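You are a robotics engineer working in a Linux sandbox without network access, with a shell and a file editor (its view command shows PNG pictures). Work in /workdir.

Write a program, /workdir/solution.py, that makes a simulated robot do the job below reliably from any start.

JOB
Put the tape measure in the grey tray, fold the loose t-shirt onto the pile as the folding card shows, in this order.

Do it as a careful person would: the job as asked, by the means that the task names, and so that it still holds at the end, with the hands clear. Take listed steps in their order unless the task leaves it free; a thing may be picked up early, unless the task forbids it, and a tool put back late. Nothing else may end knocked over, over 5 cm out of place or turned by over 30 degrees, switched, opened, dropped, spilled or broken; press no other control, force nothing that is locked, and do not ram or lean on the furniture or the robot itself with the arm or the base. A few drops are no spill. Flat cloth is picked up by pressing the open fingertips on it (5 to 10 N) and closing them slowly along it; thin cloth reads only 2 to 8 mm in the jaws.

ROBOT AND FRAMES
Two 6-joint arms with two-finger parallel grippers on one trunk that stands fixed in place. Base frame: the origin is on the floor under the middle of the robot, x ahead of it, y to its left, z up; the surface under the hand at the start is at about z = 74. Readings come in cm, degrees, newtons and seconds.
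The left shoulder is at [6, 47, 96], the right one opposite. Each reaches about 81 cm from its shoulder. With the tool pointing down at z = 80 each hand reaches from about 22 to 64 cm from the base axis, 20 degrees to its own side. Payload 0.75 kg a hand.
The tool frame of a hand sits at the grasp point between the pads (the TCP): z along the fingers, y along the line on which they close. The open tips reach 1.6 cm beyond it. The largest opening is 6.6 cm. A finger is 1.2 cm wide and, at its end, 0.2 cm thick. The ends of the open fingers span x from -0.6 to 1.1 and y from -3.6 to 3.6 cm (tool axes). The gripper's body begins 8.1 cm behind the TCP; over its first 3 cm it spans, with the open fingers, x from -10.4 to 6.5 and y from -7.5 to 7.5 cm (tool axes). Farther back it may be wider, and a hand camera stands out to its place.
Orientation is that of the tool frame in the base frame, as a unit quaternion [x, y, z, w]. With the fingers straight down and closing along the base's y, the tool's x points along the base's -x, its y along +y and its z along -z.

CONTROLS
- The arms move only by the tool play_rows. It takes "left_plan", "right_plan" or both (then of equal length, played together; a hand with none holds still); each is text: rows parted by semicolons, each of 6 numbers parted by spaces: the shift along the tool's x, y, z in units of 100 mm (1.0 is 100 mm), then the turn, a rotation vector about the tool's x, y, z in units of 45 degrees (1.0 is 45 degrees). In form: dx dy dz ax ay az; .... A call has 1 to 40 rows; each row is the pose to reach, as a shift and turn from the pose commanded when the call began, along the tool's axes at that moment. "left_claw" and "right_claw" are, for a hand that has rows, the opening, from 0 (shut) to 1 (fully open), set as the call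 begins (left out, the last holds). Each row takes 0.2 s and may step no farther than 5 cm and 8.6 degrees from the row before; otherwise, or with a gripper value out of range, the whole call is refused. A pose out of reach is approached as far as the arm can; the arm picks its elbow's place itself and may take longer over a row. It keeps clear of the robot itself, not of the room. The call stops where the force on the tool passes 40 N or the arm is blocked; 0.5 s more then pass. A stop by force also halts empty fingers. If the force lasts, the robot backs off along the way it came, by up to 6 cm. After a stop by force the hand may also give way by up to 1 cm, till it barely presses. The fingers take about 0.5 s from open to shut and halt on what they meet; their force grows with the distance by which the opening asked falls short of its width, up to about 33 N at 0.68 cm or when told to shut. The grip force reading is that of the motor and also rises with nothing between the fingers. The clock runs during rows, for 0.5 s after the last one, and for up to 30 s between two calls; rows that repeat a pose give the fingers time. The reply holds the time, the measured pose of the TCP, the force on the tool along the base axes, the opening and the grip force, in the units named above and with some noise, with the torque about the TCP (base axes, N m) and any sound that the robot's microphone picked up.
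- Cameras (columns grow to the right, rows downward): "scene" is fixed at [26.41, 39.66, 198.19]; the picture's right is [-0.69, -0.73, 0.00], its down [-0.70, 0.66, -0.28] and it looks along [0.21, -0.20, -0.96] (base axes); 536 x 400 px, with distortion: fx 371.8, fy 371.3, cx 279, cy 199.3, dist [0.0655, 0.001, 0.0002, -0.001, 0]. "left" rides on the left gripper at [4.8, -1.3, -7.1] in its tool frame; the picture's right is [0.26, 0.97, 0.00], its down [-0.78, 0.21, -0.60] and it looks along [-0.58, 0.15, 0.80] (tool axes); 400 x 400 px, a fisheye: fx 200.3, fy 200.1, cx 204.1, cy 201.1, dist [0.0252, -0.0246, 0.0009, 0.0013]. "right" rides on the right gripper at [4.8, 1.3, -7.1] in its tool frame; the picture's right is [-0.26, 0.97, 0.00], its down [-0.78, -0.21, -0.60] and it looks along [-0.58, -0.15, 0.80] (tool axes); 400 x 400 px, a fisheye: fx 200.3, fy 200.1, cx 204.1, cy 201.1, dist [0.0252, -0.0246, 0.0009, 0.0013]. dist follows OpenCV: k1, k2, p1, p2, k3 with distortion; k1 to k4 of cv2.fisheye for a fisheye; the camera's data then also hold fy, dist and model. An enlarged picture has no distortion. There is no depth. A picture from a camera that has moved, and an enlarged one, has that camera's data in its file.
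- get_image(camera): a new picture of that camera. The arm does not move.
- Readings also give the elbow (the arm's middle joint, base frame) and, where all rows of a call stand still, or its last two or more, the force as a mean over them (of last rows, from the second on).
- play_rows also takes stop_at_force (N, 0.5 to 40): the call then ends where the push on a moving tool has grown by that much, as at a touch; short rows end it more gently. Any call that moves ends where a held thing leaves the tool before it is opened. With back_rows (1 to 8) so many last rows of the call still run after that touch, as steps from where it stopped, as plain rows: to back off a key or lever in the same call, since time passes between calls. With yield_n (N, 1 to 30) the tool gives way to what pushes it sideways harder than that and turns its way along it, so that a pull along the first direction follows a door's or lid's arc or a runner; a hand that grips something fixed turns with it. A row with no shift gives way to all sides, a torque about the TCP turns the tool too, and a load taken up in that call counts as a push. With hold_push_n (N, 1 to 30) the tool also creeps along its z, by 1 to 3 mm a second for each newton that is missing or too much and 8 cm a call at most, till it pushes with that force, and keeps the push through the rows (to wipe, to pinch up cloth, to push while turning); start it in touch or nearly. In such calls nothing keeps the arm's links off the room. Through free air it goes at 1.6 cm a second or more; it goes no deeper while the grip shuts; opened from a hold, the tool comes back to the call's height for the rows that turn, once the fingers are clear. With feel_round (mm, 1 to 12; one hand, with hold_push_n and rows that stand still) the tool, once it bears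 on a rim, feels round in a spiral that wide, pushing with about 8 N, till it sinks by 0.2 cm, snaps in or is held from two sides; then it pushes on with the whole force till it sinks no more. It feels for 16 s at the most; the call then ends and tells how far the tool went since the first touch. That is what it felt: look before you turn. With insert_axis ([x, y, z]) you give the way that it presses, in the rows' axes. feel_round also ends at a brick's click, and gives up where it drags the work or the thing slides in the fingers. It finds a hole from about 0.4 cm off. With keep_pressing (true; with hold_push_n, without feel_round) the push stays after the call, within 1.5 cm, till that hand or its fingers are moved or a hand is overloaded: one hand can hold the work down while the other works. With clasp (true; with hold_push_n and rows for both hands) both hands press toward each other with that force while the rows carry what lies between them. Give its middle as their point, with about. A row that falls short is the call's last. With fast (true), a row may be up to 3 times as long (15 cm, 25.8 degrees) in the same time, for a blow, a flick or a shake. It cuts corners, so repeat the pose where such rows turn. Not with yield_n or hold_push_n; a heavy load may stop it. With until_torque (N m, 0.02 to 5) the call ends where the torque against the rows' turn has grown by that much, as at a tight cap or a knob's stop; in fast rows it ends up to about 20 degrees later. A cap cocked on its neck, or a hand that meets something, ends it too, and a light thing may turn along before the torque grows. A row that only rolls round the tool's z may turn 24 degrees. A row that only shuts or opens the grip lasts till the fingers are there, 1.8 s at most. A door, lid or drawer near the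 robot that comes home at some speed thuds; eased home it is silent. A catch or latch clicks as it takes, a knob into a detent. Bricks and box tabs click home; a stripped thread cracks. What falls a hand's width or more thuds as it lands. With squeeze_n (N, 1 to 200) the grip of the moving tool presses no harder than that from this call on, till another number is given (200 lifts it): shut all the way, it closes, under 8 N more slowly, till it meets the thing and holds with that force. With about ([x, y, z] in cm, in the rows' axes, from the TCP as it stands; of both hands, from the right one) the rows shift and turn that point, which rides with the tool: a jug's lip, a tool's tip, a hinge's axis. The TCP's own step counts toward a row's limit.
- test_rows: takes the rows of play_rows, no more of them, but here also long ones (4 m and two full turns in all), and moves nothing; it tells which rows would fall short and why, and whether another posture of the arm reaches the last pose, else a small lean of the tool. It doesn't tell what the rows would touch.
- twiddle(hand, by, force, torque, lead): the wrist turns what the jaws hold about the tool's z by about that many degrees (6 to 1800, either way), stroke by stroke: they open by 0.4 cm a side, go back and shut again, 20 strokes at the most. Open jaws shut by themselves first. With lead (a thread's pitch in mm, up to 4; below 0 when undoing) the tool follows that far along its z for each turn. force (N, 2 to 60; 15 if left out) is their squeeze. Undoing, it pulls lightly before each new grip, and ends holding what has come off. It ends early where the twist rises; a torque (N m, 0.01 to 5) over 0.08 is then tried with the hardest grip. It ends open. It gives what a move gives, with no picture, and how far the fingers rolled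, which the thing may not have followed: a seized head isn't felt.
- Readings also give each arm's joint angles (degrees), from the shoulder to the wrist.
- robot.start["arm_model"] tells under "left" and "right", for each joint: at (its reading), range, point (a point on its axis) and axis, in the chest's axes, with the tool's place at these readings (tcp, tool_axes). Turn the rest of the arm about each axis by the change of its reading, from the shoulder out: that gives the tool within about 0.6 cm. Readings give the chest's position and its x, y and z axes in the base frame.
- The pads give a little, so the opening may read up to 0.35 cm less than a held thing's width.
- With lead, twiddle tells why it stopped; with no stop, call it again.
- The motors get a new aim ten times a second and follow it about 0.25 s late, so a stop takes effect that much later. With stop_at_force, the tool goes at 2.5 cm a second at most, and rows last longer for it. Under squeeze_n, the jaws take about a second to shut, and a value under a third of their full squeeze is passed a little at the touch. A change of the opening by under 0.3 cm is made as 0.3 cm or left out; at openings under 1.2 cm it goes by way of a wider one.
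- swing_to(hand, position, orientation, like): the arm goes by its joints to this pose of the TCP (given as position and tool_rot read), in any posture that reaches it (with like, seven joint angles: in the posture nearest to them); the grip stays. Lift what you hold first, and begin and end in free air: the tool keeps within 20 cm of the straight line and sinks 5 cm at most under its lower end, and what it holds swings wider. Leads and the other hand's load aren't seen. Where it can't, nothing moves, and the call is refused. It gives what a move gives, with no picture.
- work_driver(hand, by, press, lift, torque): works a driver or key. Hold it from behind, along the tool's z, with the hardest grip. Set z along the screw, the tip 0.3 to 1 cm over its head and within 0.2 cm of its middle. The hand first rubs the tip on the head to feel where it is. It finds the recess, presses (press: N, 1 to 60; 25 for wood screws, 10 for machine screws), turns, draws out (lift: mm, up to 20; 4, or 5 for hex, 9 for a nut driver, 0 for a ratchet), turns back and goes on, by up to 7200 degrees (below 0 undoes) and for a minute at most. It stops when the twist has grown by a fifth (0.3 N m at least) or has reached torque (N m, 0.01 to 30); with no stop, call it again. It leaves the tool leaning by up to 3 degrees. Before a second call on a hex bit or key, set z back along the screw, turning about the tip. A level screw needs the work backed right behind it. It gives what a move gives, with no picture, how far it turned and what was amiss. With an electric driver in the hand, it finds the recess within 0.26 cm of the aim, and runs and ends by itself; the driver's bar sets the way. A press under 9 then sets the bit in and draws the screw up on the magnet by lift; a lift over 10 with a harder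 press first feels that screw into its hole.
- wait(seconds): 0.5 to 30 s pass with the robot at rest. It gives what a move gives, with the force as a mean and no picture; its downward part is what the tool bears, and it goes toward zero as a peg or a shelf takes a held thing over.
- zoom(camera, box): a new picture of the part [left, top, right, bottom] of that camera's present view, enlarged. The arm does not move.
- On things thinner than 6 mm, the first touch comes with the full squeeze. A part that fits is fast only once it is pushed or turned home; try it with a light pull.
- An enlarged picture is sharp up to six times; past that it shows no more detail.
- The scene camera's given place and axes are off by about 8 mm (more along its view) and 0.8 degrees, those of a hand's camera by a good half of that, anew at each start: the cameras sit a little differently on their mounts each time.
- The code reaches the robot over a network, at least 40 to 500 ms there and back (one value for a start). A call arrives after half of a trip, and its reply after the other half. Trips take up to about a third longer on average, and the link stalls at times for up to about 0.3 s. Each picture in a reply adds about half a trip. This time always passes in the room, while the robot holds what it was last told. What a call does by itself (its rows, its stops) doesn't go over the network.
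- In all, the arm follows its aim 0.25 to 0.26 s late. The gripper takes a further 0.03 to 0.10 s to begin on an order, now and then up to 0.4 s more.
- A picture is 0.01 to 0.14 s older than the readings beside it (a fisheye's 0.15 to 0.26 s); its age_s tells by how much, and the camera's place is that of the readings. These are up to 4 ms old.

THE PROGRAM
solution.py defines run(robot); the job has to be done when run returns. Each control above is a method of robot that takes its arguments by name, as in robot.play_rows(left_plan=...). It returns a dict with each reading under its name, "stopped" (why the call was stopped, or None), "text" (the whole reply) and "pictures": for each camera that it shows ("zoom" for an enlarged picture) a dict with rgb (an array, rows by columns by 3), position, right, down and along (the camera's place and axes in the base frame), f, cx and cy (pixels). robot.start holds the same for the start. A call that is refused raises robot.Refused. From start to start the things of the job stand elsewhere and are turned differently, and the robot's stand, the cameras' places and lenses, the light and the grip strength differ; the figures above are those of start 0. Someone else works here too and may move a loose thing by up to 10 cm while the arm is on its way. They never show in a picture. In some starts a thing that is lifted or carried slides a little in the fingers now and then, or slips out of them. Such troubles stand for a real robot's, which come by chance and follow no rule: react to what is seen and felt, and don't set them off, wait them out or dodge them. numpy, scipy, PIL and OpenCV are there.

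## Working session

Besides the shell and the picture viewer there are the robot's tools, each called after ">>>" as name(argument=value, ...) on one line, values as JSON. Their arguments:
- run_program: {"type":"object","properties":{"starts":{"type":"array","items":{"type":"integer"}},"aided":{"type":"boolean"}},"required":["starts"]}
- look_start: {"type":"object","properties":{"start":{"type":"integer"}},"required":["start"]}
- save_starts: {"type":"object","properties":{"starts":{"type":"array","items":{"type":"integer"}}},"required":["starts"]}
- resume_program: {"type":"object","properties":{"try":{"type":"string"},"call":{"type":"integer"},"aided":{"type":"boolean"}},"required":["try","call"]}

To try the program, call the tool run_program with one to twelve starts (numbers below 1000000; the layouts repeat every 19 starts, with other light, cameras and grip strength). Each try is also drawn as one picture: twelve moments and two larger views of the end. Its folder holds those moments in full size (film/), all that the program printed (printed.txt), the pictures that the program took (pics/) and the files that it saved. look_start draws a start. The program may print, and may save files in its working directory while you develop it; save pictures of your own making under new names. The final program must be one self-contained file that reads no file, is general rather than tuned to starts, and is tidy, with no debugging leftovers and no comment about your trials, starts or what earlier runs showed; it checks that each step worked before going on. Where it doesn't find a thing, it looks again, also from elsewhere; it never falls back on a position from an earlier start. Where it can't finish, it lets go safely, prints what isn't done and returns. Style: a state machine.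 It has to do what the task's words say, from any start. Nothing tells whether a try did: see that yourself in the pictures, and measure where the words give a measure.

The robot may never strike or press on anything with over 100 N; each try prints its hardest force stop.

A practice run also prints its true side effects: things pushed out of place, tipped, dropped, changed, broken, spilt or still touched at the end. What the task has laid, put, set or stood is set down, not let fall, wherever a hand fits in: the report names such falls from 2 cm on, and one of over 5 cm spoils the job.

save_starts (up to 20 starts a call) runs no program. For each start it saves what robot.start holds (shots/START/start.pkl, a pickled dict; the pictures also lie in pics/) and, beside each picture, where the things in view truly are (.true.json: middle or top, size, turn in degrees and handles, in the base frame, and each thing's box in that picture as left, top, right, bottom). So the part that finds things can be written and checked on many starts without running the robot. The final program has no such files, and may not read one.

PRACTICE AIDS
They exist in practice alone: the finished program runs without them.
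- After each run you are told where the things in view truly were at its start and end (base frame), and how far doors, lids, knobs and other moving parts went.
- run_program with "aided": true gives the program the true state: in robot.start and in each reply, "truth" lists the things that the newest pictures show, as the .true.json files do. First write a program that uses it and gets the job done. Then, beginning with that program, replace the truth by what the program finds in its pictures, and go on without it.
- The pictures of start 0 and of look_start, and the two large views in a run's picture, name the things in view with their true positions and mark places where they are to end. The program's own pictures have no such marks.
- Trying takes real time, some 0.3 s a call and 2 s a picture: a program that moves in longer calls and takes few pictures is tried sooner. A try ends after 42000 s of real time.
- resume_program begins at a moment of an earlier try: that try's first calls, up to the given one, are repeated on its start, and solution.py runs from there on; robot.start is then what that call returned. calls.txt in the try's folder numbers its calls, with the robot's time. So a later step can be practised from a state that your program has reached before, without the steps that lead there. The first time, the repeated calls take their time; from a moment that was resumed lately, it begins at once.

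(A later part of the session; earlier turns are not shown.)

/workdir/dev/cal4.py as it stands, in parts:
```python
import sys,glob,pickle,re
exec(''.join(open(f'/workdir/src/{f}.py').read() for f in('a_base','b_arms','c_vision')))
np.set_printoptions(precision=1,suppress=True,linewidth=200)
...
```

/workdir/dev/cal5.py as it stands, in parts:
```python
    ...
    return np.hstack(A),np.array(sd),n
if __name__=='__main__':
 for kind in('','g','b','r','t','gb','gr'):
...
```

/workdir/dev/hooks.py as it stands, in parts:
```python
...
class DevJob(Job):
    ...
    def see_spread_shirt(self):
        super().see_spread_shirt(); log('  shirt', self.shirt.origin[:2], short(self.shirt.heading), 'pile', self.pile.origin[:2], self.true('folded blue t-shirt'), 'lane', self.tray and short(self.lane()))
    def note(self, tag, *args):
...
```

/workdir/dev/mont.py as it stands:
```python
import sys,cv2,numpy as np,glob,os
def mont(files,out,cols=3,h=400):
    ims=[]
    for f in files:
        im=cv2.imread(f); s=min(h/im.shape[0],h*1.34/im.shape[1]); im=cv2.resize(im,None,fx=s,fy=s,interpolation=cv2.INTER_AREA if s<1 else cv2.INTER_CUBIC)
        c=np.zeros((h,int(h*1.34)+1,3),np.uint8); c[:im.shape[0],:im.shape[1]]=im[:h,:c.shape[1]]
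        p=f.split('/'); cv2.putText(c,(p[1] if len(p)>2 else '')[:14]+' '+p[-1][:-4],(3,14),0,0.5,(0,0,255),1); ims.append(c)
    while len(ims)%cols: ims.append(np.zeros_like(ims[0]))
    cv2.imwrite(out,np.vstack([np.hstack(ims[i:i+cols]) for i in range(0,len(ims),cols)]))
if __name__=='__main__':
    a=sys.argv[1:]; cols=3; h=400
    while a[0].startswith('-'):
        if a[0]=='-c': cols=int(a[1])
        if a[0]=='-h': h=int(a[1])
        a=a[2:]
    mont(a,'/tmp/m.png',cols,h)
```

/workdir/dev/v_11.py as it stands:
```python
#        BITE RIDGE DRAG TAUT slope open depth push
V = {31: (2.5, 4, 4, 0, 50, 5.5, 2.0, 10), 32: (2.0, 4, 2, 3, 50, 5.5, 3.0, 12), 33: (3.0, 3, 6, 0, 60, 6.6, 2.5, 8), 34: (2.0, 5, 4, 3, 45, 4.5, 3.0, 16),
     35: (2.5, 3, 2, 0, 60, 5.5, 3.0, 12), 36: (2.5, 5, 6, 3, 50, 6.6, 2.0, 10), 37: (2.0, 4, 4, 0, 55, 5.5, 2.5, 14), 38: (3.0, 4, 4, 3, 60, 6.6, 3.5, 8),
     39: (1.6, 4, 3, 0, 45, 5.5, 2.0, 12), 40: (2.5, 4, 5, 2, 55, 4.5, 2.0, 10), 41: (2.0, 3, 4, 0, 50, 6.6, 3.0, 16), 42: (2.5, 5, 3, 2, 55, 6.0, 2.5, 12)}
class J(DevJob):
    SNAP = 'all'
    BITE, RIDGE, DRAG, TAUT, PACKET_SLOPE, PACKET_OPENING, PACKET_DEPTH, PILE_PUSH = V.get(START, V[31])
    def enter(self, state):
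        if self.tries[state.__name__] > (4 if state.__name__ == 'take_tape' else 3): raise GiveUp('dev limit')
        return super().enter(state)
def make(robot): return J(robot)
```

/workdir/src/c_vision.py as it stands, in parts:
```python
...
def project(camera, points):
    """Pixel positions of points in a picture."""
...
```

```bash
cd /workdir; for n in 31 32 34 35 36 37 38 39 40 41 42; do echo "-- $n: $(grep '^== ' runs/012_start$n/log.txt | awk '{printf "%s ", $2}')"; grep -E "GiveUp:|Error|^end" runs/012_start$n/log.txt | cut -c1-150; done; grep -E "  !" runs/012_start*/log.txt | cut -c10-230 | head -40
```

```text
-- 31: calibrate take_tape put_tape take_tape spread_face_down fold_near_side swing_strip swing_strip fold_hem fetch_pile fetch_pile fetch_pile 
<run_path>.GiveUp: the pile was not found
end 184.1 2585
-- 32: calibrate take_tape 
<run_path>.GiveUp: the tape measure or the tray was not found
end 46.9 127
-- 34: calibrate take_tape put_tape take_tape spread_face_down spread_face_down spread_face_down 
<run_path>.GiveUp: dev limit
end 113.2 1488
-- 35: calibrate take_tape put_tape take_tape spread_face_down fold_near_side swing_strip swing_strip fold_hem fetch_pile fetch_pile stack 
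<run_path>.GiveUp: the left hand cannot reach [-67.   6. 103.]
end 206.8 3492
-- 36: calibrate take_tape put_tape take_tape spread_face_down fold_near_side swing_strip swing_strip fold_hem fetch_pile fetch_pile 
<run_path>.GiveUp: the pile was not found
end 168.3 2707
-- 37: calibrate take_tape put_tape take_tape spread_face_down fold_near_side swing_strip swing_strip fold_hem fetch_pile fetch_pile 
<run_path>.GiveUp: the pile was not found
end 162.0 2696
-- 38: calibrate take_tape put_tape take_tape spread_face_down fold_near_side swing_strip swing_strip fold_hem fetch_pile fetch_pile fetch_pile 
<run_path>.GiveUp: dev limit
end 218.7 3631
-- 39: calibrate take_tape put_tape take_tape spread_face_down fold_near_side swing_strip swing_strip fold_hem fetch_pile fetch_pile fetch_pile 
<run_path>.GiveUp: dev limit
end 221.9 3449
-- 40: calibrate take_tape put_tape take_tape spread_face_down fold_near_side swing_strip swing_strip fold_hem fetch_pile fetch_pile stack return_pile return_pile 
end 256.3 4534
-- 41: calibrate take_tape put_tape take_tape spread_face_down spread_face_down fold_near_side swing_strip swing_strip fold_hem fetch_pile fetch_pile stack return_pile 
<run_path>.GiveUp: the pile was not found
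end 274.7 4526
-- 42: calibrate take_tape put_tape take_tape spread_face_down spread_face_down spread_face_down 
<run_path>.GiveUp: the shirt or the pile was not found
end 103.7 1323
start34/log.txt:  ! #44 play_rows stopped in row 1 (left hand): the force on the tool passed its limit at 40 N (the readings are from after the stop); the commanded pose is now the measured one stopped in row 1 (left hand
start34/log.txt:  ! #55 play_rows None right hand out of reach, approached as far as the arm can: row 3 (row 3: the arm would meet the robot's body; short by 0.8 cm and 0.0 degrees)
start34/log.txt:  ! #68 play_rows None right hand out of reach, approached as far as the arm can: row 2 (row 2: the arm would meet the robot's body; short by 0.6 cm and 0.0 degrees)
start35/log.txt:  ! #42 play_rows None right hand out of reach, approached as far as the arm can: row 3 (row 3: the arm would meet the robot's body; short by 0.4 cm and 0.0 degrees)
start39/log.txt:  ! #42 play_rows None right hand out of reach, approached as far as the arm can: row 2 (row 2: the arm would meet the robot's body; short by 0.6 cm and 0.0 degrees)
start41/log.txt:  ! #42 play_rows None right hand out of reach, approached as far as the arm can: row 1 (row 1: the arm would meet the robot's body; short by 0.8 cm and 0.0 degrees)
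start41/log.txt:  ! #48 play_rows None right hand out of reach, approached as far as the arm can: row 2 (row 2: the arm would meet the robot's body; short by 0.4 cm and 1.0 degrees)
start41/log.txt:  ! #55 play_rows None right hand out of reach, approached as far as the arm can: row 3 (row 3: the arm would meet the robot's body; short by 0.6 cm and 0.0 degrees)
start41/log.txt:  ! #59 play_rows stopped in row 1 (right hand): the arm was blocked (arm near the robot's body); the commanded pose is now the measured one stopped in row 1 (right hand): the arm was blocked (arm near the
start42/log.txt:  ! #43 play_rows None right hand out of reach, approached as far as the arm can: row 2 (row 2: joint 2 at its end (1 is at the shoulder); short by 0.0 cm and 0.0 degrees)
start42/log.txt:  ! #51 play_rows None left hand out of reach, approached as far as the arm can: row 1 (row 1: joint 2 at its end (1 is at the shoulder); short by 1.0 cm and 1.0 degrees)
start42/log.txt:  ! #52 swing_to None 
start42/log.txt:  ! #53 swing_to None 
start42/log.txt:  ! #58 play_rows None right hand out of reach, approached as far as the arm can: row 2 (row 2: joint 2 at its end (1 is at the shoulder); short by 0.0 cm and 0.0 degrees)
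```

```bash
cd /workdir; python3 dev/mont.py -c 5 -h 290 runs/012_start33/v0[3-9]*.png runs/012_start33/v1[01345689]*.png runs/012_start33/v2[0579]*.png runs/012_start33/v3[0-4]*.png
```

```text
(no output)
```

View /tmp/m.png

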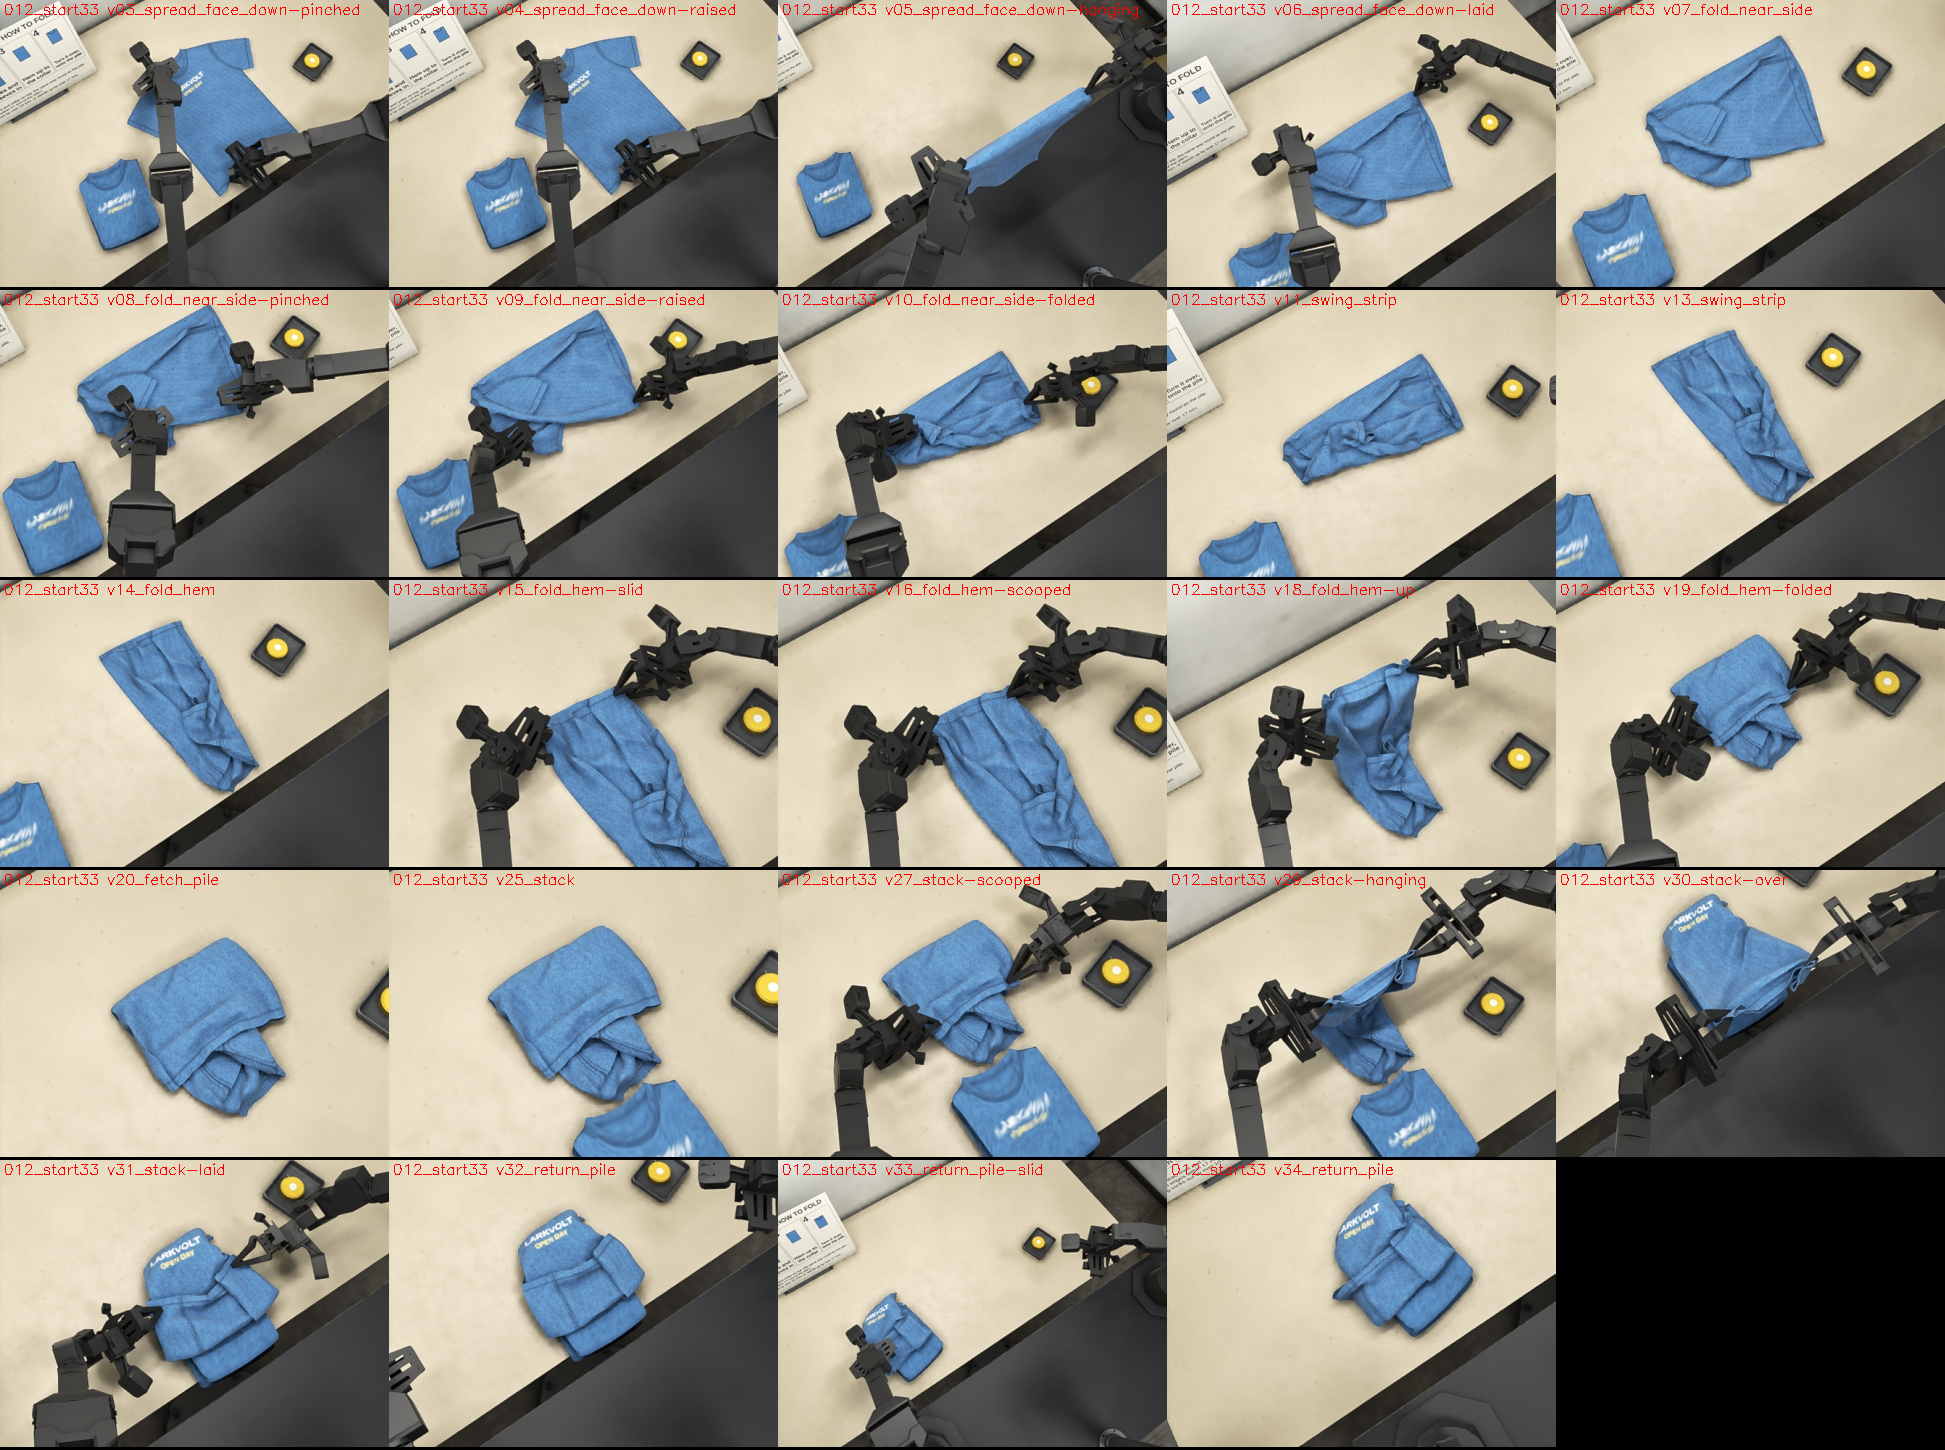

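```bash
cd /workdir; cat > dev/top.py <<'E'
"""top.py run pattern[,pattern..] [x0 x1 y0 y1 z ppc] [starts] -> /tmp/m.png: top views, one row per pattern"""
import sys,glob,pickle,re,os
exec(''.join(open(f'/workdir/src/{f}.py').read() for f in('a_base','b_arms','c_vision')))
def top(p,x0,x1,y0,y1,z,k):
    X,Y=np.meshgrid(np.arange(x1,x0,-1/k),np.arange(y1,y0,-1/k),indexing='ij')
    px=project(p,np.dstack([X,Y,np.full(X.shape,z)])); im=cv2.remap(p['rgb'],px.astype(np.float32),None,cv2.INTER_LINEAR)[:,:,::-1].copy()
    for x in range(int(np.ceil(x0/10))*10,int(x1)+1,10):
        for y in range(int(np.ceil(y0/10))*10,int(y1)+1,10): cv2.drawMarker(im,(int((y1-y)*k),int((x1-x)*k)),(0,0,200),0,4)
    return im
if __name__=='__main__':
    run,pats=sys.argv[1],sys.argv[2].split(','); x0,x1,y0,y1,z,k=map(float,sys.argv[3:9]); cols=int(os.environ.get('C',0))
    dirs=[f'runs/{run}_start{n}' for n in sys.argv[9:]] or sorted(glob.glob(f'runs/{run}_start*'),key=lambda d:int(d.split('start')[1].split('_')[0])); ims=[]
    for pat in pats:
        name,_,idx=pat.partition(':')
        for d in dirs:
            g=sorted(glob.glob(f'{d}/v*_{name}.pkl'))
            try: D=pickle.load(open(g[int(idx or 0)],'rb'))
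            except IndexError:
                if not cols: ims.append(np.zeros((len(np.arange(x1,x0,-1/k)),len(np.arange(y1,y0,-1/k)),3),np.uint8))
                continue
            im=top(D['pic'],x0,x1,y0,y1,z,k); t=[t for t in D['truth'] or [] if t['name']=='blue t-shirt']
            cv2.putText(im,f"{d.split('start')[1]} {name[-12:]} {t[0]['top_z'] if t else ''}",(3,12),0,.45,(0,0,0)); ims.append(im)
    cols=cols or len(dirs)
    while len(ims)%cols: ims.append(np.zeros_like(ims[0]))
    cv2.imwrite('/tmp/m.png',np.vstack([np.hstack(ims[i:i+cols]) for i in range(0,len(ims),cols)]))
E
C=5 python3 dev/top.py 012 fold_near_side,swing_strip 22 74 -20 38 75 6.5
```

```text
(no output)
```

View /tmp/m.png

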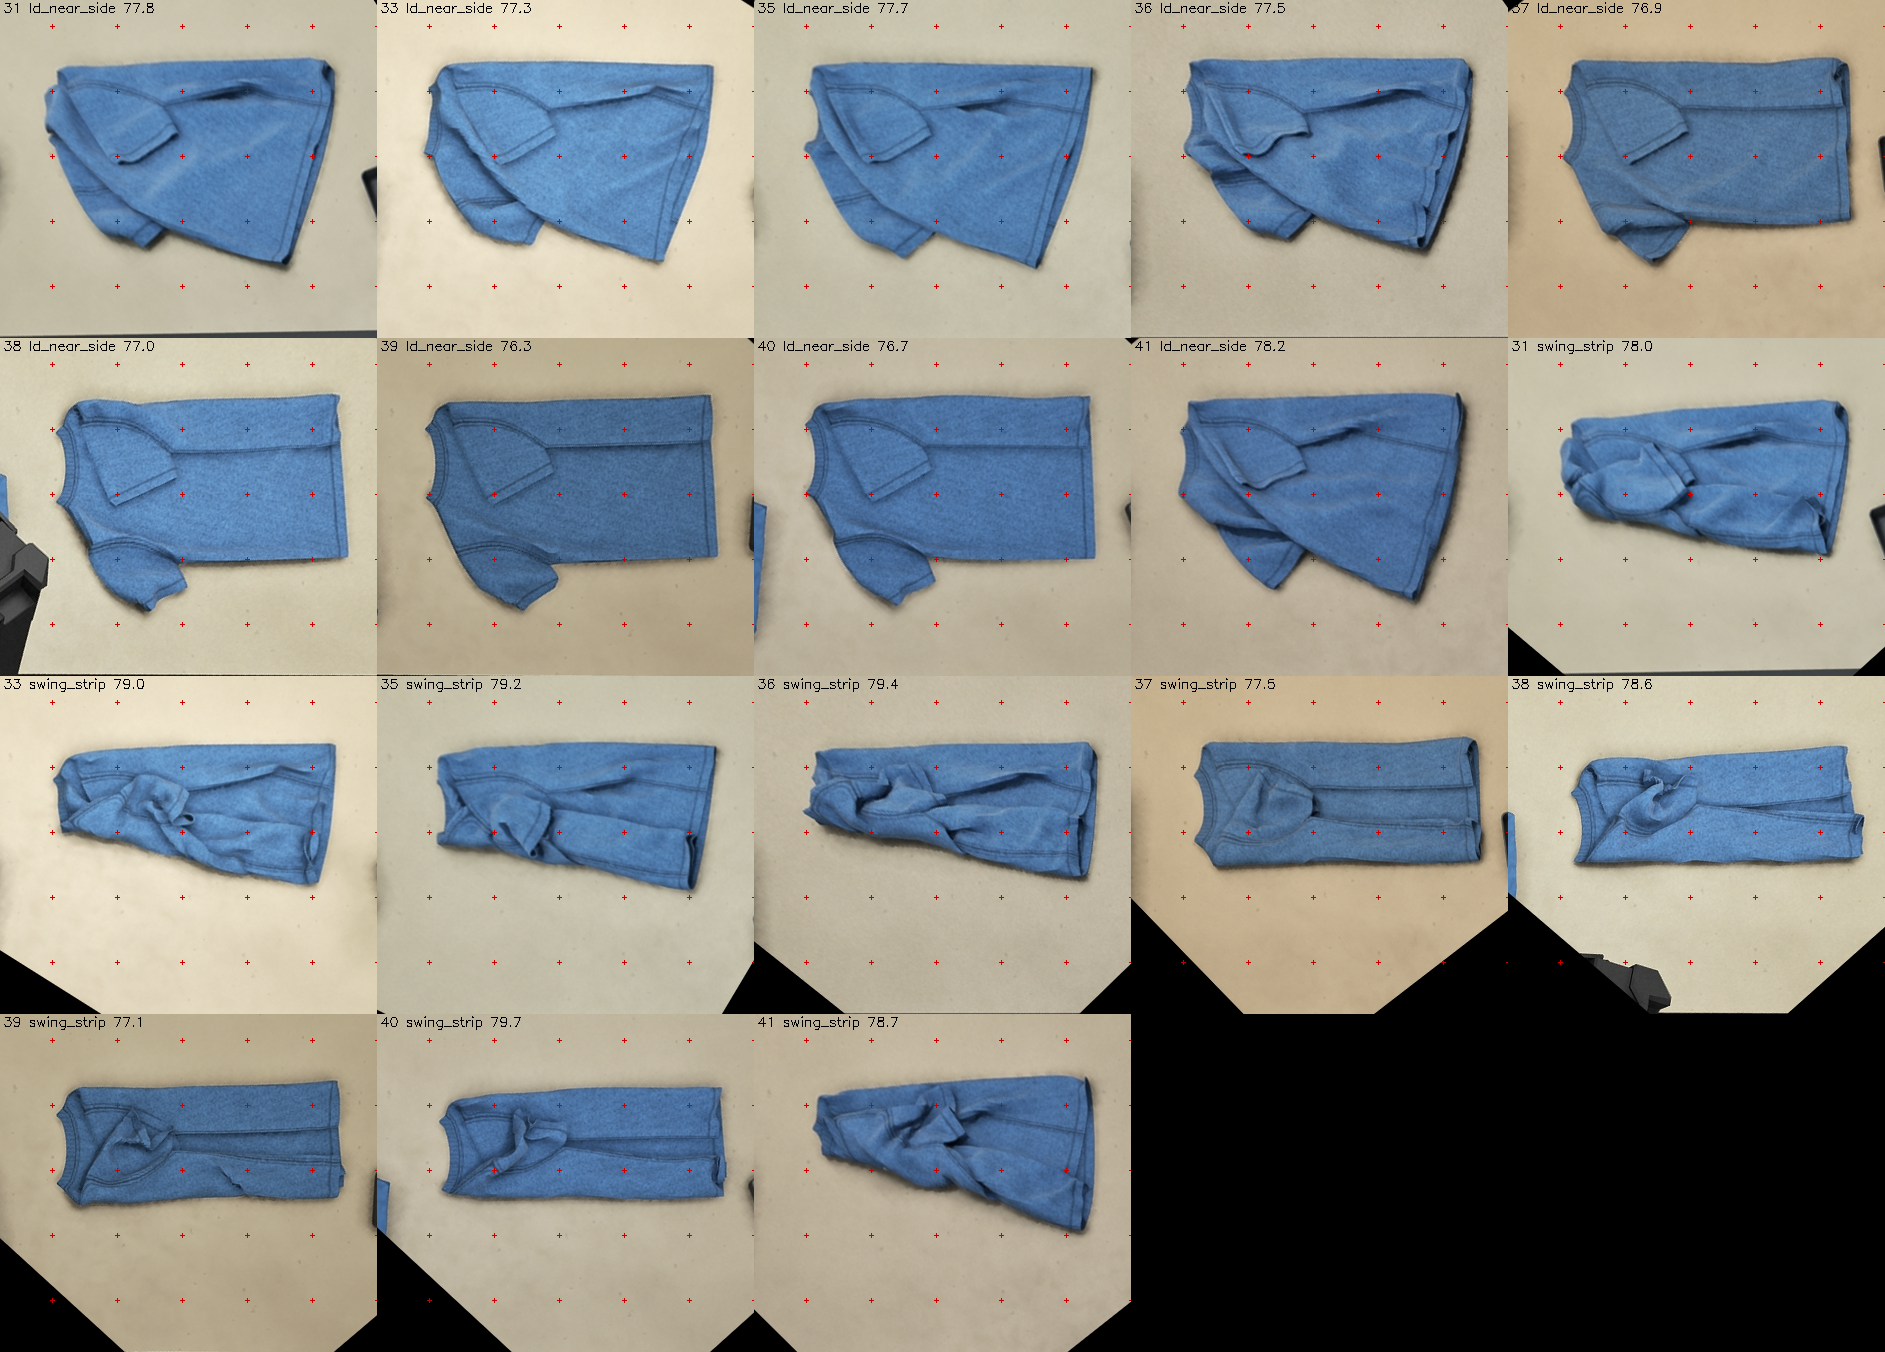

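```bash
cd /workdir; for n in 37 38 39 40 31 33 35 36 41 34 42; do echo "-- $n $(grep -o "$n: ([^)]*)" dev/v_11.py)"; sed -n '/== spread_face_down/,/== fold_near/p' runs/012_start$n/log.txt | grep -E "shirt|pinched|raised|hanging" | sed 's/pile.*//' | cut -c1-130; done;  python3 dev/mont.py -c 4 -h 350 $(for n in 37 39 38 40 31 35 36 41; do ls runs/012_start$n/v*spread*hanging.png | tail -1; done)
```

```text
-- 37 37: (2.0, 4, 4, 0, 55, 5.5, 2.5, 14)
  shirt [26.2  6.7] 6.3 
  #44 pinched | l [67.  20.6 75. ] F[-3  0 10] w0.41 | r [26.  16.9 74.6] F[ 0 -4  9] w0.23
  #46 raised | l [66.1 20.9 75.6] F[11 -8 -5] w0.39 | r [25.4 16.  74.8] F[ 1  0 -5] w0.23
  #48 hanging | l [ 21.5  27.2 114.8] F[ 2 -5  5] w0.38 | r [ 21.4 -14.3 115.1] F[2 7 1] w0.2
-- 38 38: (3.0, 4, 4, 3, 60, 6.6, 3.5, 8)
  shirt [26.6  6.1] 5.6 
  #44 pinched | l [66.9 19.9 75.1] F[-6  1 10] w0.35 | r [27.6 17.4 74.7] F[ 0 -1 10] w0.3
  #46 raised | l [66.2 20.4 75.9] F[15 -8 -5] w0.32 | r [27.1 16.4 74.9] F[ 2  3 -4] w0.3
  #48 hanging | l [ 21.7  26.2 114.8] F[ 4 -5  3] w0.32 | r [ 21.4 -13.7 114.9] F[2 4 1] w0.3
-- 39 39: (1.6, 4, 3, 0, 45, 5.5, 2.0, 12)
  shirt [26.1  6.8] 5.4 
  #44 pinched | l [66.7 20.2 74.8] F[-8  4 11] w0.41 | r [26.1 17.6 74.7] F[2 4 6] w0.22
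  #46 raised | l [65.7 20.8 75.2] F[ 3 -1 -6] w0.41 | r [25.4 16.9 75.6] F[ 2  3 -5] w0.22
  #48 hanging | l [ 21.5  27.3 114.6] F[ 4 -6  5] w0.37 | r [ 21.4 -14.1 115. ] F[2 6 2] w0.22
-- 40 40: (2.5, 4, 5, 2, 55, 4.5, 2.0, 10)
  shirt [25.3  7. ] 5.6 
  #44 pinched | l [65.7 20.7 74.7] F[ 0 -1 10] w0.37 | r [25.7 17.7 74.3] F[ 1 -2  7] w0.33
  #46 raised | l [64.8 21.1 75.5] F[13 -8 -5] w0.37 | r [25.4 16.9 75. ] F[ 2  3 -5] w0.33
  #48 hanging | l [ 21.6  26.6 114.9] F[ 4 -6  5] w0.35 | r [ 21.6 -13.7 115.1] F[3 7 3] w0.31
-- 31 31: (2.5, 4, 4, 0, 50, 5.5, 2.0, 10)
  shirt [25.4  7.4] 6.9 
  #44 pinched | l [65.5 22.1 74.7] F[-16   8   7] w0.41 | r [25.9 18.4 74.4] F[2 0 8] w0.24
  #46 raised | l [64.6 22.5 75.5] F[11 -7 -5] w0.41 | r [25.2 17.7 75.1] F[ 4  8 -5] w0.22
  #48 hanging | l [ 21.4  26.6 114.6] F[ 3 -6  4] w0.39 | r [ 21.4 -13.6 114.9] F[1 5 0] w0.2
-- 33 33: (3.0, 3, 6, 0, 60, 6.6, 2.5, 8)
  shirt [25.4  6.9] 6.3 
  #44 pinched | l [65.5 21.1 74.7] F[ 5 -4 10] w0.41 | r [26.  17.3 74.5] F[4 6 8] w0.22
  #46 raised | l [64.5 21.6 75.2] F[ 1 -1 -6] w0.38 | r [25.5 16.4 74.9] F[ 1  3 -5] w0.22
  #48 hanging | l [ 21.6  26.8 114.5] F[ 4 -6  4] w0.36 | r [ 21.4 -13.7 115.1] F[2 5 0] w0.19
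-- 35 35: (2.5, 3, 2, 0, 60, 5.5, 3.0, 12)
  shirt [25.7  7.1] 6.8 
  #44 pinched | l [66.1 21.6 75.1] F[-25  12   8] w0.41 | r [25.7 17.5 74.1] F[-1 -3  8] w0.22
  #46 raised | l [65.1 22.1 75.4] F[13 -7 -4] w0.41 | r [25.3 16.7 74.7] F[ 2  4 -5] w0.22
  #48 hanging | l [ 21.5  27.2 114.5] F[ 5 -5  3] w0.38 | r [ 21.4 -14.2 115.1] F[1 5 2] w0.16
-- 36 36: (2.5, 5, 6, 3, 50, 6.6, 2.0, 10)
  shirt [25.9  6.5] 6.0 
  #44 pinched | l [66.6 20.  75. ] F[ 2 -2 11] w0.39 | r [26.7 17.1 74.8] F[ -3 -12  10] w0.24
  #46 raised | l [65.7 20.6 75.4] F[ 3 -3 -4] w0.36 | r [26.  16.3 75.6] F[ 7 18 -6] w0.24
  #48 hanging | l [ 21.5  26.8 114.6] F[ 4 -5  4] w0.36 | r [ 21.3 -13.4 115. ] F[2 5 2] w0.21
-- 41 41: (2.0, 3, 4, 0, 50, 6.6, 3.0, 16)
  shirt [26.   6.6] 6.4 
  #44 pinched | l [66.5 20.8 74.7] F[10 -6  7] w0.39 | r [25.  17.2 74.5] F[ -4 -11   7] w0.0
  #46 raised | l [65.8 21.3 75.7] F[ 5 -3 -5] w0.36 | r [24.8 16.8 75.9] F[ 6 15 -4] w0.0
  shirt [26.7  7.1] 6.8 
  #57 pinched | l [67.1 21.5 74.7] F[-6  2 10] w0.34 | r [26.1 18.1 74.7] F[-1 -5 11] w0.1
  #59 raised | l [67.1 21.5 74.7] F[ 2 -2  3] w0.34 | r [26.2 18.2 74.7] F[ 5 12  1] w0.1
  #61 hanging | l [ 21.7  27.3 114.1] F[ 4 -6  3] w0.34 | r [ 22.1 -14.2 114.2] F[3 5 3] w0.0
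-- 34 34: (2.0, 5, 4, 3, 45, 4.5, 3.0, 16)
  shirt [25.3  7.1] 6.9 
  #44 pinched | l [65.7 21.5 76.6] F[ 3 -1  0] w0.0 | r [24.9 18.  74.5] F[ 5 12  1] w0.26
  #46 raised | l [65.3 21.7 78.6] F[ 4 -2 -4] w0.0 | r [24.6 17.4 76.5] F[ 0  2 -4] w0.26
  shirt [23.7  7.1] 8.0 
  #57 pinched | l [63.6 22.6 74.8] F[-21  10   7] w0.44 | r [22.3 17.6 75.7] F[ 0 -3  9] w0.0
  #59 raised | l [62.7 23.1 75.6] F[ 1 -1 -4] w0.44 | r [22.2 16.5 76.5] F[ 0  1 -4] w0.0
  shirt [24.6  7.4] 10.9 
  #70 pinched | l [63.9 24.5 76. ] F[-29  12   7] w0.0 | r [23.2 18.  74.8] F[4 8 7] w0.0
  #72 raised | l [63.2 24.8 77.4] F[-10   3  -1] w0.0 | r [22.8 17.4 76.3] F[ 2  8 -5] w0.0
-- 42 42: (2.5, 5, 3, 2, 55, 6.0, 2.5, 12)
  shirt [25.7  6.7] 6.3 
  #44 pinched | l [66.1 20.9 74.9] F[ 1 -2  8] w0.39 | r [25.4 16.9 74.6] F[-1 -2  2] w0.14
  #46 raised | l [65.4 21.4 75.8] F[15 -9 -5] w0.37 | r [25.1 16.3 76.2] F[ 1  0 -4] w0.0
  shirt [26.9  6.5] 9.5 
  #59 pinched | l [66.2 22.8 74.9] F[ 8 -5  9] w0.65 | r [25.9 16.7 74.6] F[3 5 3] w0.0
  #61 raised | l [65.3 23.5 75.3] F[ 1  0 -5] w0.65 | r [25.7 16.3 76.6] F[ 6 18 -5] w0.0
    self.see_spread_shirt()
  File "solution.py", line 1104, in see_spread_shirt
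    super().see_spread_shirt(); log('  shirt', self.shirt.origin[:2], short(self.shirt.heading), '
  File "solution.py", line 822, in see_spread_shirt
    self.shirt, self.
<run_path>.GiveUp: the shirt or the 
```

View /tmp/m.png

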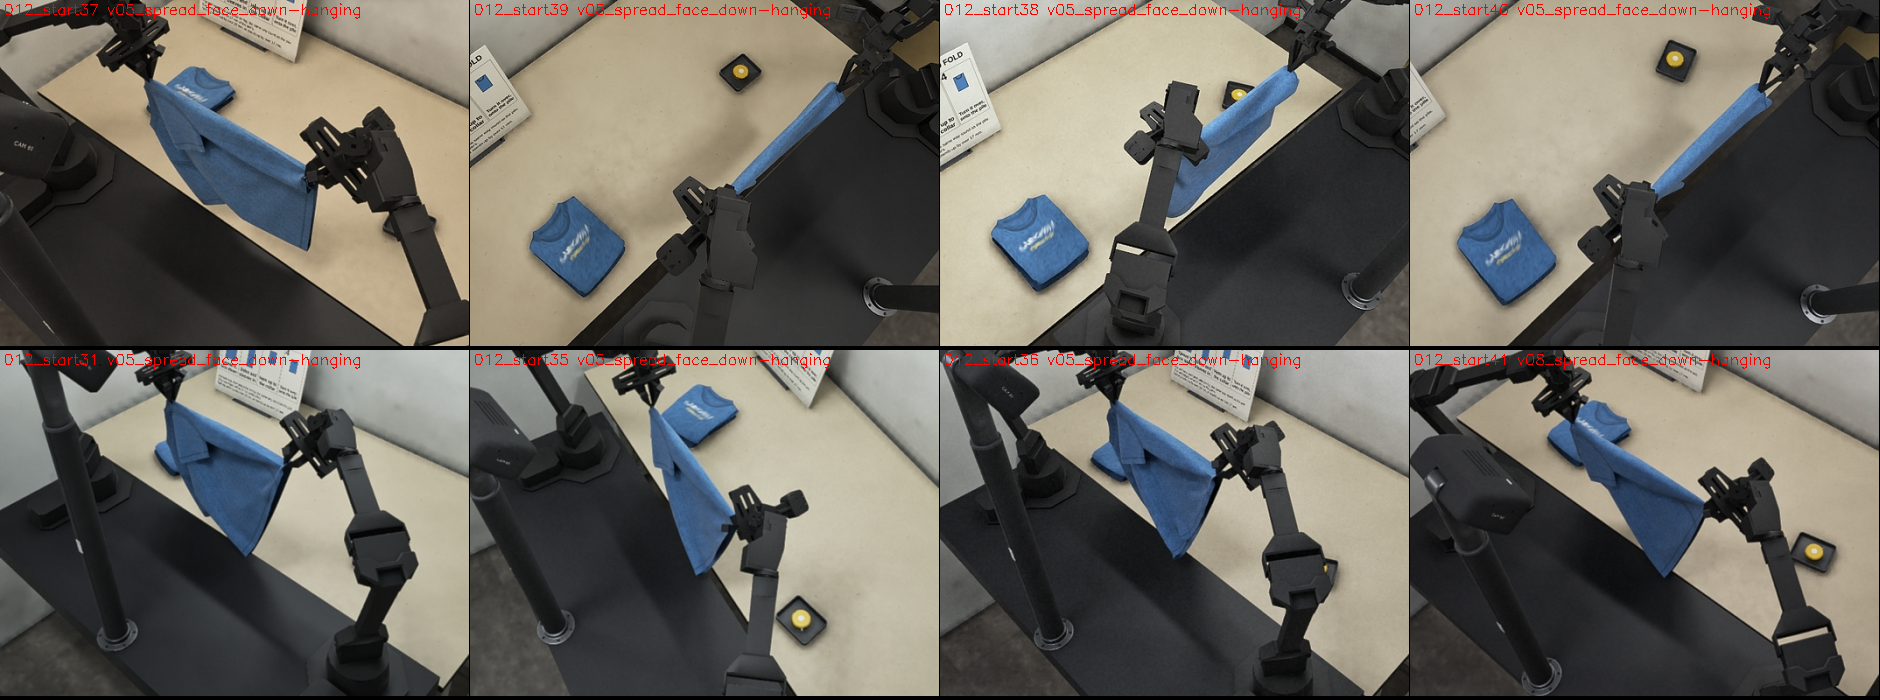

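```bash
cd /workdir; for n in 37 39 40; do echo "-- $n"; sed -n '/== fold_near_side/,$p' runs/012_start$n/log.txt | grep -vE "^ +(File|self|state|return|nxt|~|\^|raise|frame|try)|^Trace|^==|^$" | sed 's/corners=.*top_z/top_z/; s/lies_open=[0-9.]* //' | cut -c1-170; done; python3 dev/top.py 012 fold_hem,fetch_pile 14 74 -22 22 76 8 37 38 39 40
```

```text
-- 37
  seen [ 56.4 -14.6  74. ] 88.1 [8.5 6.8] 1.0 | centre=[52.4,8.2,74.6] top_z=76.9 neck=[54.6,28.1,74.2]
  #60 pinched {l:[32.2 20.6] r:[ 0.1 13.5]} | l [36.8 18.2 74.8] F[-4  3  8] w0.32 | r [ 43.4 -13.4  74.5] F[-1  0 10] w0.24
  #62 raised | l [37.2 18.3 78.1] F[ 4 -3 -4] w0.29 | r [ 43.2 -14.2  77.7] F[ 6  5 -4] w0.24
  #64 folded | l [55.9 17.5 76.8] F[-10   3   2] w0.26 | r [ 49.1 -14.3  77.1] F[-7 -3  2] w0.23
  seen [ 54.9 -15.4  74. ] 90.8 [18.3 18.3 41.9] 0.4 | centre=[54.3,7.1,74.7] top_z=77.5 neck=[53.6,26.9,74.2]
  #73 pressed | l [59.3 13.6 75.1] F[-13   8   8] w4.96 | r [50.6 -5.3 75.3] F[-6 -6  3] w5.03
  #74 slid | l [36.1  5.1 75. ] F[-3  7  8] w4.96 | r [54.7 -4.1 75.1] F[10  8  7] w5.04
  seen [64.2 -0.8 74. ] 177.1 [18.3 18.  41.9] 0.4 | centre=[41.6,0.1,74.7] top_z=76.8 neck=[21.8,0.7,74.2]
  seen [64.2 -0.8 74. ] 177.1 [18.2 18.  41.9] 0.4 | centre=[41.6,0.1,74.7] top_z=76.8 neck=[21.8,0.7,74.2]
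  #83 pressed | l [61.4  8.9 75.8] F[-8  5  9] w2.93 | r [ 60.6 -10.7  75.7] F[-13  -6   8] w3.02
  #84 slid | l [61.9  5.6 75.9] F[-11   6   5] w2.96 | r [61.8 -6.6 75.7] F[-13  -8   5] w3.03
  #86 scooped {l:-9.4 r:9.4} | l [62.1  5.6 76. ] F[-9  4  4] w0.42 | r [61.7 -6.4 75.7] F[-12  -6   4] w0.48
  #88 raised | l [61.4  6.6 76.3] F[12 -7 -7] w0.42 | r [61.1 -7.2 76.3] F[13  7 -7] w0.47
  #90 up | l [67.3  5.9 96.5] F[ 3 -4 -4] w0.42 | r [66.6 -7.5 96.7] F[ 0  1 -4] w0.45
  #93 folded | l [52.4  7.4 77.1] F[-10   4   4] w0.41 | r [52.1 -7.  77.7] F[3 2 3] w0.43
  seen [52.7  0.8 74. ] 178.1 [25.4 19.9] 1.1 | centre=[54.7,0.1,75.3] top_z=79.9 neck=[40.9,0.6,74.2]
  pile [46.4 48.6 74. ] 180.0 [22.8 19.4] | centre=[47.3,47.6,77.1] yaw=-89.0 centre=[47.2,47.9,75.0] yaw=-92.0 | 
  #103 pressed | l [46.6 48.8 78.1] F[-4  0 18] w6.6 | r [ 49.2 -62.6  96. ] F[ 8 -2  0] w1.83
  #104 slid | l [26.   4.8 78.1] F[-7 18 16] w6.49 | r [ 49.1 -62.6  96. ] F[ 6 -2  0] w1.83
  seen [53.2  0.8 74. ] 178.0 [24.3 19.9] 1.2 | centre=[54.7,0.1,75.3] top_z=79.9 neck=[40.9,0.6,74.2]
n
        "the pile", lambda picture: find_block(picture, height, 300, 900, leave_out, near), around(near, 19))
<run_path>.GiveUp: the pile was not found
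end 162.0 2696
-- 39
  seen [ 57.1 -14.3  74. ] 91.8 [8.  8.1] 0.8 | centre=[52.5,9.1,74.5] top_z=76.3 neck=[54.6,29.1,74.2]
  #60 pinched {l:[32.6 21.6] r:[ 0.4 14. ]} | l [34.9 17.4 74.4] F[-1  1  9] w0.3 | r [ 43.2 -14.   74.6] F[-3 -2 10] w0.18
  #62 raised | l [34.7 17.8 78.2] F[ 4 -3 -3] w0.26 | r [ 43.3 -14.6  77.6] F[ 5  3 -3] w0.15
  #64 folded | l [56.4 18.4 76.7] F[-9  2  4] w0.26 | r [ 49.7 -13.9  77.2] F[-5 -2  2] w0.15
  seen [ 54.8 -14.2  74. ] 91.5 [17.2 17.3 41.7] 0.4 | centre=[54.1,8.4,74.7] top_z=77.1 neck=[53.1,27.8,74.2]
  #73 pressed | l [58.8 14.7 74.8] F[-8  4  7] w4.96 | r [50.6 -4.  75. ] F[ -9 -10   8] w4.96
  #74 slid | l [36.1  5.  74.6] F[-5 10  7] w4.96 | r [54.5 -4.4 75.2] F[-9 -7  7] w4.96
  seen [64.5 -0.8 74. ] 177.4 [17.  17.4 41.6] 0.6 | centre=[42.1,0.2,74.7] top_z=77.1 neck=[22.7,0.4,74.2]
  seen [64.4 -0.7 74. ] 177.5 [17.  17.5 41.5] 0.6 | centre=[42.1,0.2,74.7] top_z=77.1 neck=[22.7,0.4,74.2]
  #83 pressed | l [61.7  8.6 75.7] F[-6  4  7] w2.92 | r [ 60.7 -10.2  75.8] F[-9 -5  7] w2.92
  #84 slid | l [62.   4.3 75.8] F[-12   6   4] w2.96 | r [61.9 -6.2 75.8] F[-8 -4  4] w2.96
  #86 scooped {l:-8.6 r:9.0} | l [62.1  4.3 75.8] F[0 1 2] w0.33 | r [61.9 -6.  75.8] F[-3  0  3] w0.33
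  #88 raised | l [61.7  5.6 76. ] F[12 -7 -6] w0.33 | r [61.3 -7.1 76.1] F[11  6 -7] w0.33
  #90 up | l [67.3  5.2 97.1] F[ 0 -1 -4] w0.33 | r [67.2 -7.6 96.8] F[ 2  1 -4] w0.3
  #93 folded | l [53.   6.1 77.2] F[-6  2  3] w0.33 | r [52.5 -6.9 77.1] F[-7 -2  3] w0.3
  seen [53.4 -0.5 74. ] 176.8 [25.1 19.6] 1.3 | centre=[55.2,0.1,75.3] top_z=78.6 neck=[41.4,0.5,74.2]
  pile [39.4 48.1 74. ] 7.9 [21.9 18. ] | centre=[39.8,47.8,77.1] yaw=-81.0 centre=[39.8,48.7,75.0] yaw=-83.0 | 
  #104 pressed | l [39.5 48.2 77.8] F[0 0 9] w6.59 | r [ 49.4 -62.6  96. ] F[ 6 -2  0] w1.81
  #105 slid | l [27.2  4.9 77.6] F[-8 19 17] w6.51 | r [ 49.4 -62.6  96. ] F[ 5 -2 -1] w1.81
  seen [53.9 -0.5 74. ] 176.9 [24.1 19.7] 1.4 | centre=[55.2,0.1,75.3] top_z=78.6 neck=[41.5,0.5,74.2]
  pile [28.9  5.1 74. ] 106.2 [22.7 17.2] |  | 
  #116 pressed | l [29.1  5.1 78. ] F[0 0 7] w6.59 | r [ 41.7 -72.   95.9] F[ 5 -4 -1] w1.81
  #117 slid | l [29.6  4.1 77.7] F[ 5  2 12] w6.59 | r [ 41.7 -72.   95.9] F[ 6 -4  0] w1.81
  seen [54.3 -0.5 74. ] 176.4 [23.3 19.6] 1.2 | centre=[55.2,0.1,75.3] top_z=78.6 neck=[41.5,0.5,74.2]
  pile [29.1  5.1 74. ] 106.1 [22.7 17.1] |  | 
  #126 pressed | l [29.2  5.  77.9] F[0 2 8] w6.59 | r [ 41.7 -72.   96. ] F[ 2 -2  0] w1.81
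  #127 slid | l [30.1  3.9 77.7] F[ 4  0 10] w6.59 | r [ 41.7 -72.   96.1] F[ 2 -2  0] w1.81
    if self.tries[state.__name__] > (4 if state.__name__ == 'take_tape' else 3): raise GiveUp('dev limit')
<run_path>.GiveUp: dev limit
end 221.9 3449
-- 40
  seen [ 56.7 -14.8  74. ] 89.5 [8.4 7.6] 1.1 | centre=[53.7,8.6,74.5] top_z=76.7 neck=[56.0,28.3,74.2]
  #60 pinched {l:[32.  21.2] r:[ 0.8 14. ]} | l [36.1 17.2 74.7] F[-2  4 10] w0.33 | r [ 43.2 -13.2  74.3] F[-2 -1 10] w0.26
  #62 raised | l [36.  17.5 77.9] F[ 4 -4 -4] w0.33 | r [ 42.8 -14.   77.6] F[ 4  4 -3] w0.24
  #64 folded | l [56.2 16.9 76.8] F[-10   2   2] w0.31 | r [ 50.2 -13.8  77.3] F[-6 -2  2] w0.24
  seen [ 54.5 -15.   74. ] 91.1 [17.4 15.3 41.7] 0.5 | centre=[54.5,6.9,74.9] top_z=79.7 neck=[52.9,26.4,74.2]
  #73 pressed | l [58.7 14.3 74.9] F[-13   8   7] w4.99 | r [50.  -5.2 74.7] F[-7 -8  5] w5.04
  #74 slid | l [35.8  4.8 74.9] F[-4  9  7] w4.99 | r [54.3 -4.  74.9] F[-10  -7   7] w5.02
  seen [64.4 -0.1 74. ] 178.6 [16.8 15.8 41.4] 0.6 | centre=[43.0,-0.1,74.8] top_z=79.8 neck=[23.5,-0.9,74.2]
  seen [64.4 -0.2 74. ] 178.6 [16.8 15.8 41.4] 0.6 | centre=[43.0,-0.1,74.8] top_z=79.8 neck=[23.5,-0.9,74.2]
  #83 pressed | l [61.6  8.6 75.6] F[-11   6   7] w2.97 | r [61.3 -8.9 75.5] F[-10  -6   8] w3.04
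  #84 slid | l [62.1  4.6 75.7] F[-11   7   4] w2.99 | r [62.  -5.1 75.5] F[-10  -6   5] w3.04
  #86 scooped {l:-8.0 r:8.4} | l [62.1  4.4 75.7] F[-3  2  3] w0.35 | r [61.9 -4.9 75.3] F[4 2 0] w0.33
  #88 raised | l [61.7  5.6 76.2] F[12 -6 -7] w0.35 | r [61.4 -6.1 76.3] F[12  6 -6] w0.31
  #90 slack | l [67.4  5.6 96.7] F[ 4 -3 -4] w0.33 | r [67.2 -6.3 96.8] F[ 2  1 -5] w0.29
  #91 up | l [67.4  6.5 97.2] F[17 -8 -2] w0.33 | r [67.2 -6.3 97. ] F[ 5  3 -4] w0.29
  #94 folded | l [52.8  6.5 77.2] F[-10   5   3] w0.33 | r [52.6 -6.5 77.1] F[-9 -4  3] w0.29
  seen [53.6 -0.6 74. ] 181.3 [24.6 20.7] 2.0 | centre=[56.1,0.3,75.3] top_z=78.6 neck=[42.5,0.0,74.2]
  pile [38.5 46.1 74. ] 175.6 [22.  18.1] | centre=[39.8,45.4,77.1] yaw=-93.0 centre=[39.7,45.4,75.0] yaw=-96.0 | 
  #105 pressed | l [38.7 46.1 77.9] F[-1  0 13] w6.6 | r [ 49.3 -62.4  96. ] F[ 5 -3  0] w1.78
  #106 slid | l [28.3  4.5 77.9] F[-4 10  9] w6.56 | r [ 49.3 -62.5  96.1] F[ 5 -2  0] w1.78
  seen [54.8 -0.6 74. ] 180.9 [22.2 20.8] 1.7 | centre=[56.1,0.3,75.3] top_z=78.6 neck=[42.5,0.0,74.2]
  pile [29.2  4.4 74. ] 179.9 [18.9 18.8] |  | 
  seen [55.5 -0.5 74. ] 180.6 [20.7 20.8] 1.5 | centre=[56.1,0.3,75.3] top_z=78.6 neck=[42.5,0.0,74.2]
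  #116 pressed | l [48.7 10.1 76.4] F[-10   6   9] w4.44 | r [48.6 -7.3 76.9] F[-5 -4 12] w4.49
  #117 slid | l [48.4  7.2 76.3] F[-6  5  4] w4.49 | r [48.4 -4.5 76.2] F[-7 -5  5] w4.49
  #119 scooped {l:-10.4 r:6.3} | l [48.3  7.  76.4] F[-4  3  3] w0.33 | r [48.1 -4.1 76. ] F[-5 -3  2] w0.35
  #121 raised | l [48.   7.7 77.7] F[ 7 -5 -6] w0.33 | r [47.9 -5.1 77.7] F[ 7  6 -6] w0.35
  #123 slack | l [51.2  8.  99.1] F[ 8 -4 -3] w0.33 | r [51.5 -5.  99. ] F[10  6 -2] w0.33
  #124 hanging | l [51.1  8.8 99.1] F[10 -5 -3] w0.33 | r [51.4 -5.  99. ] F[10  6 -2] w0.33
  #126 over | l [19.6 13.4 99.3] F[ 6 -4 -2] w0.33 | r [19.5 -0.3 99.3] F[ 4  7 -3] w0.33
  #129 laid | l [36.6 13.4 80.2] F[-6  2  4] w0.33 | r [36.6 -0.4 80.2] F[-4 -2  3] w0.33
  pile [31.6  1.4 74. ] 254.2 [22.1 23.2] | centre=[30.2,1.8,77.1] yaw=-99.0 centre=[30.0,1.7,75.0] yaw=-102.0 | centre=[33.3,2.2,79.0] top_z=81.9 neck=[43.0,0.3,77.2]
  #138 pressed | l [31.8  1.4 81. ] F[ 1 -2  3] w6.6 | r [ 26.7 -22.6  96.3] F[ 3  4 -1] w3.23
  #139 slid | l [38.8 44.7 79.2] F[ 0 -6 13] w6.6 | r [ 26.7 -22.6  96.3] F[ 3  3 -1] w3.23
  pile [36.4 45.4 74. ] 7.4 [25.  24.9] | centre=[37.5,46.0,77.1] yaw=-167.0 centre=[38.5,46.1,75.0] yaw=-169.0 | centre=[39.2,43.5,78.9] top_z=81.8 neck=[41.0,33.8,77.5]
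end 256.3 4534
```

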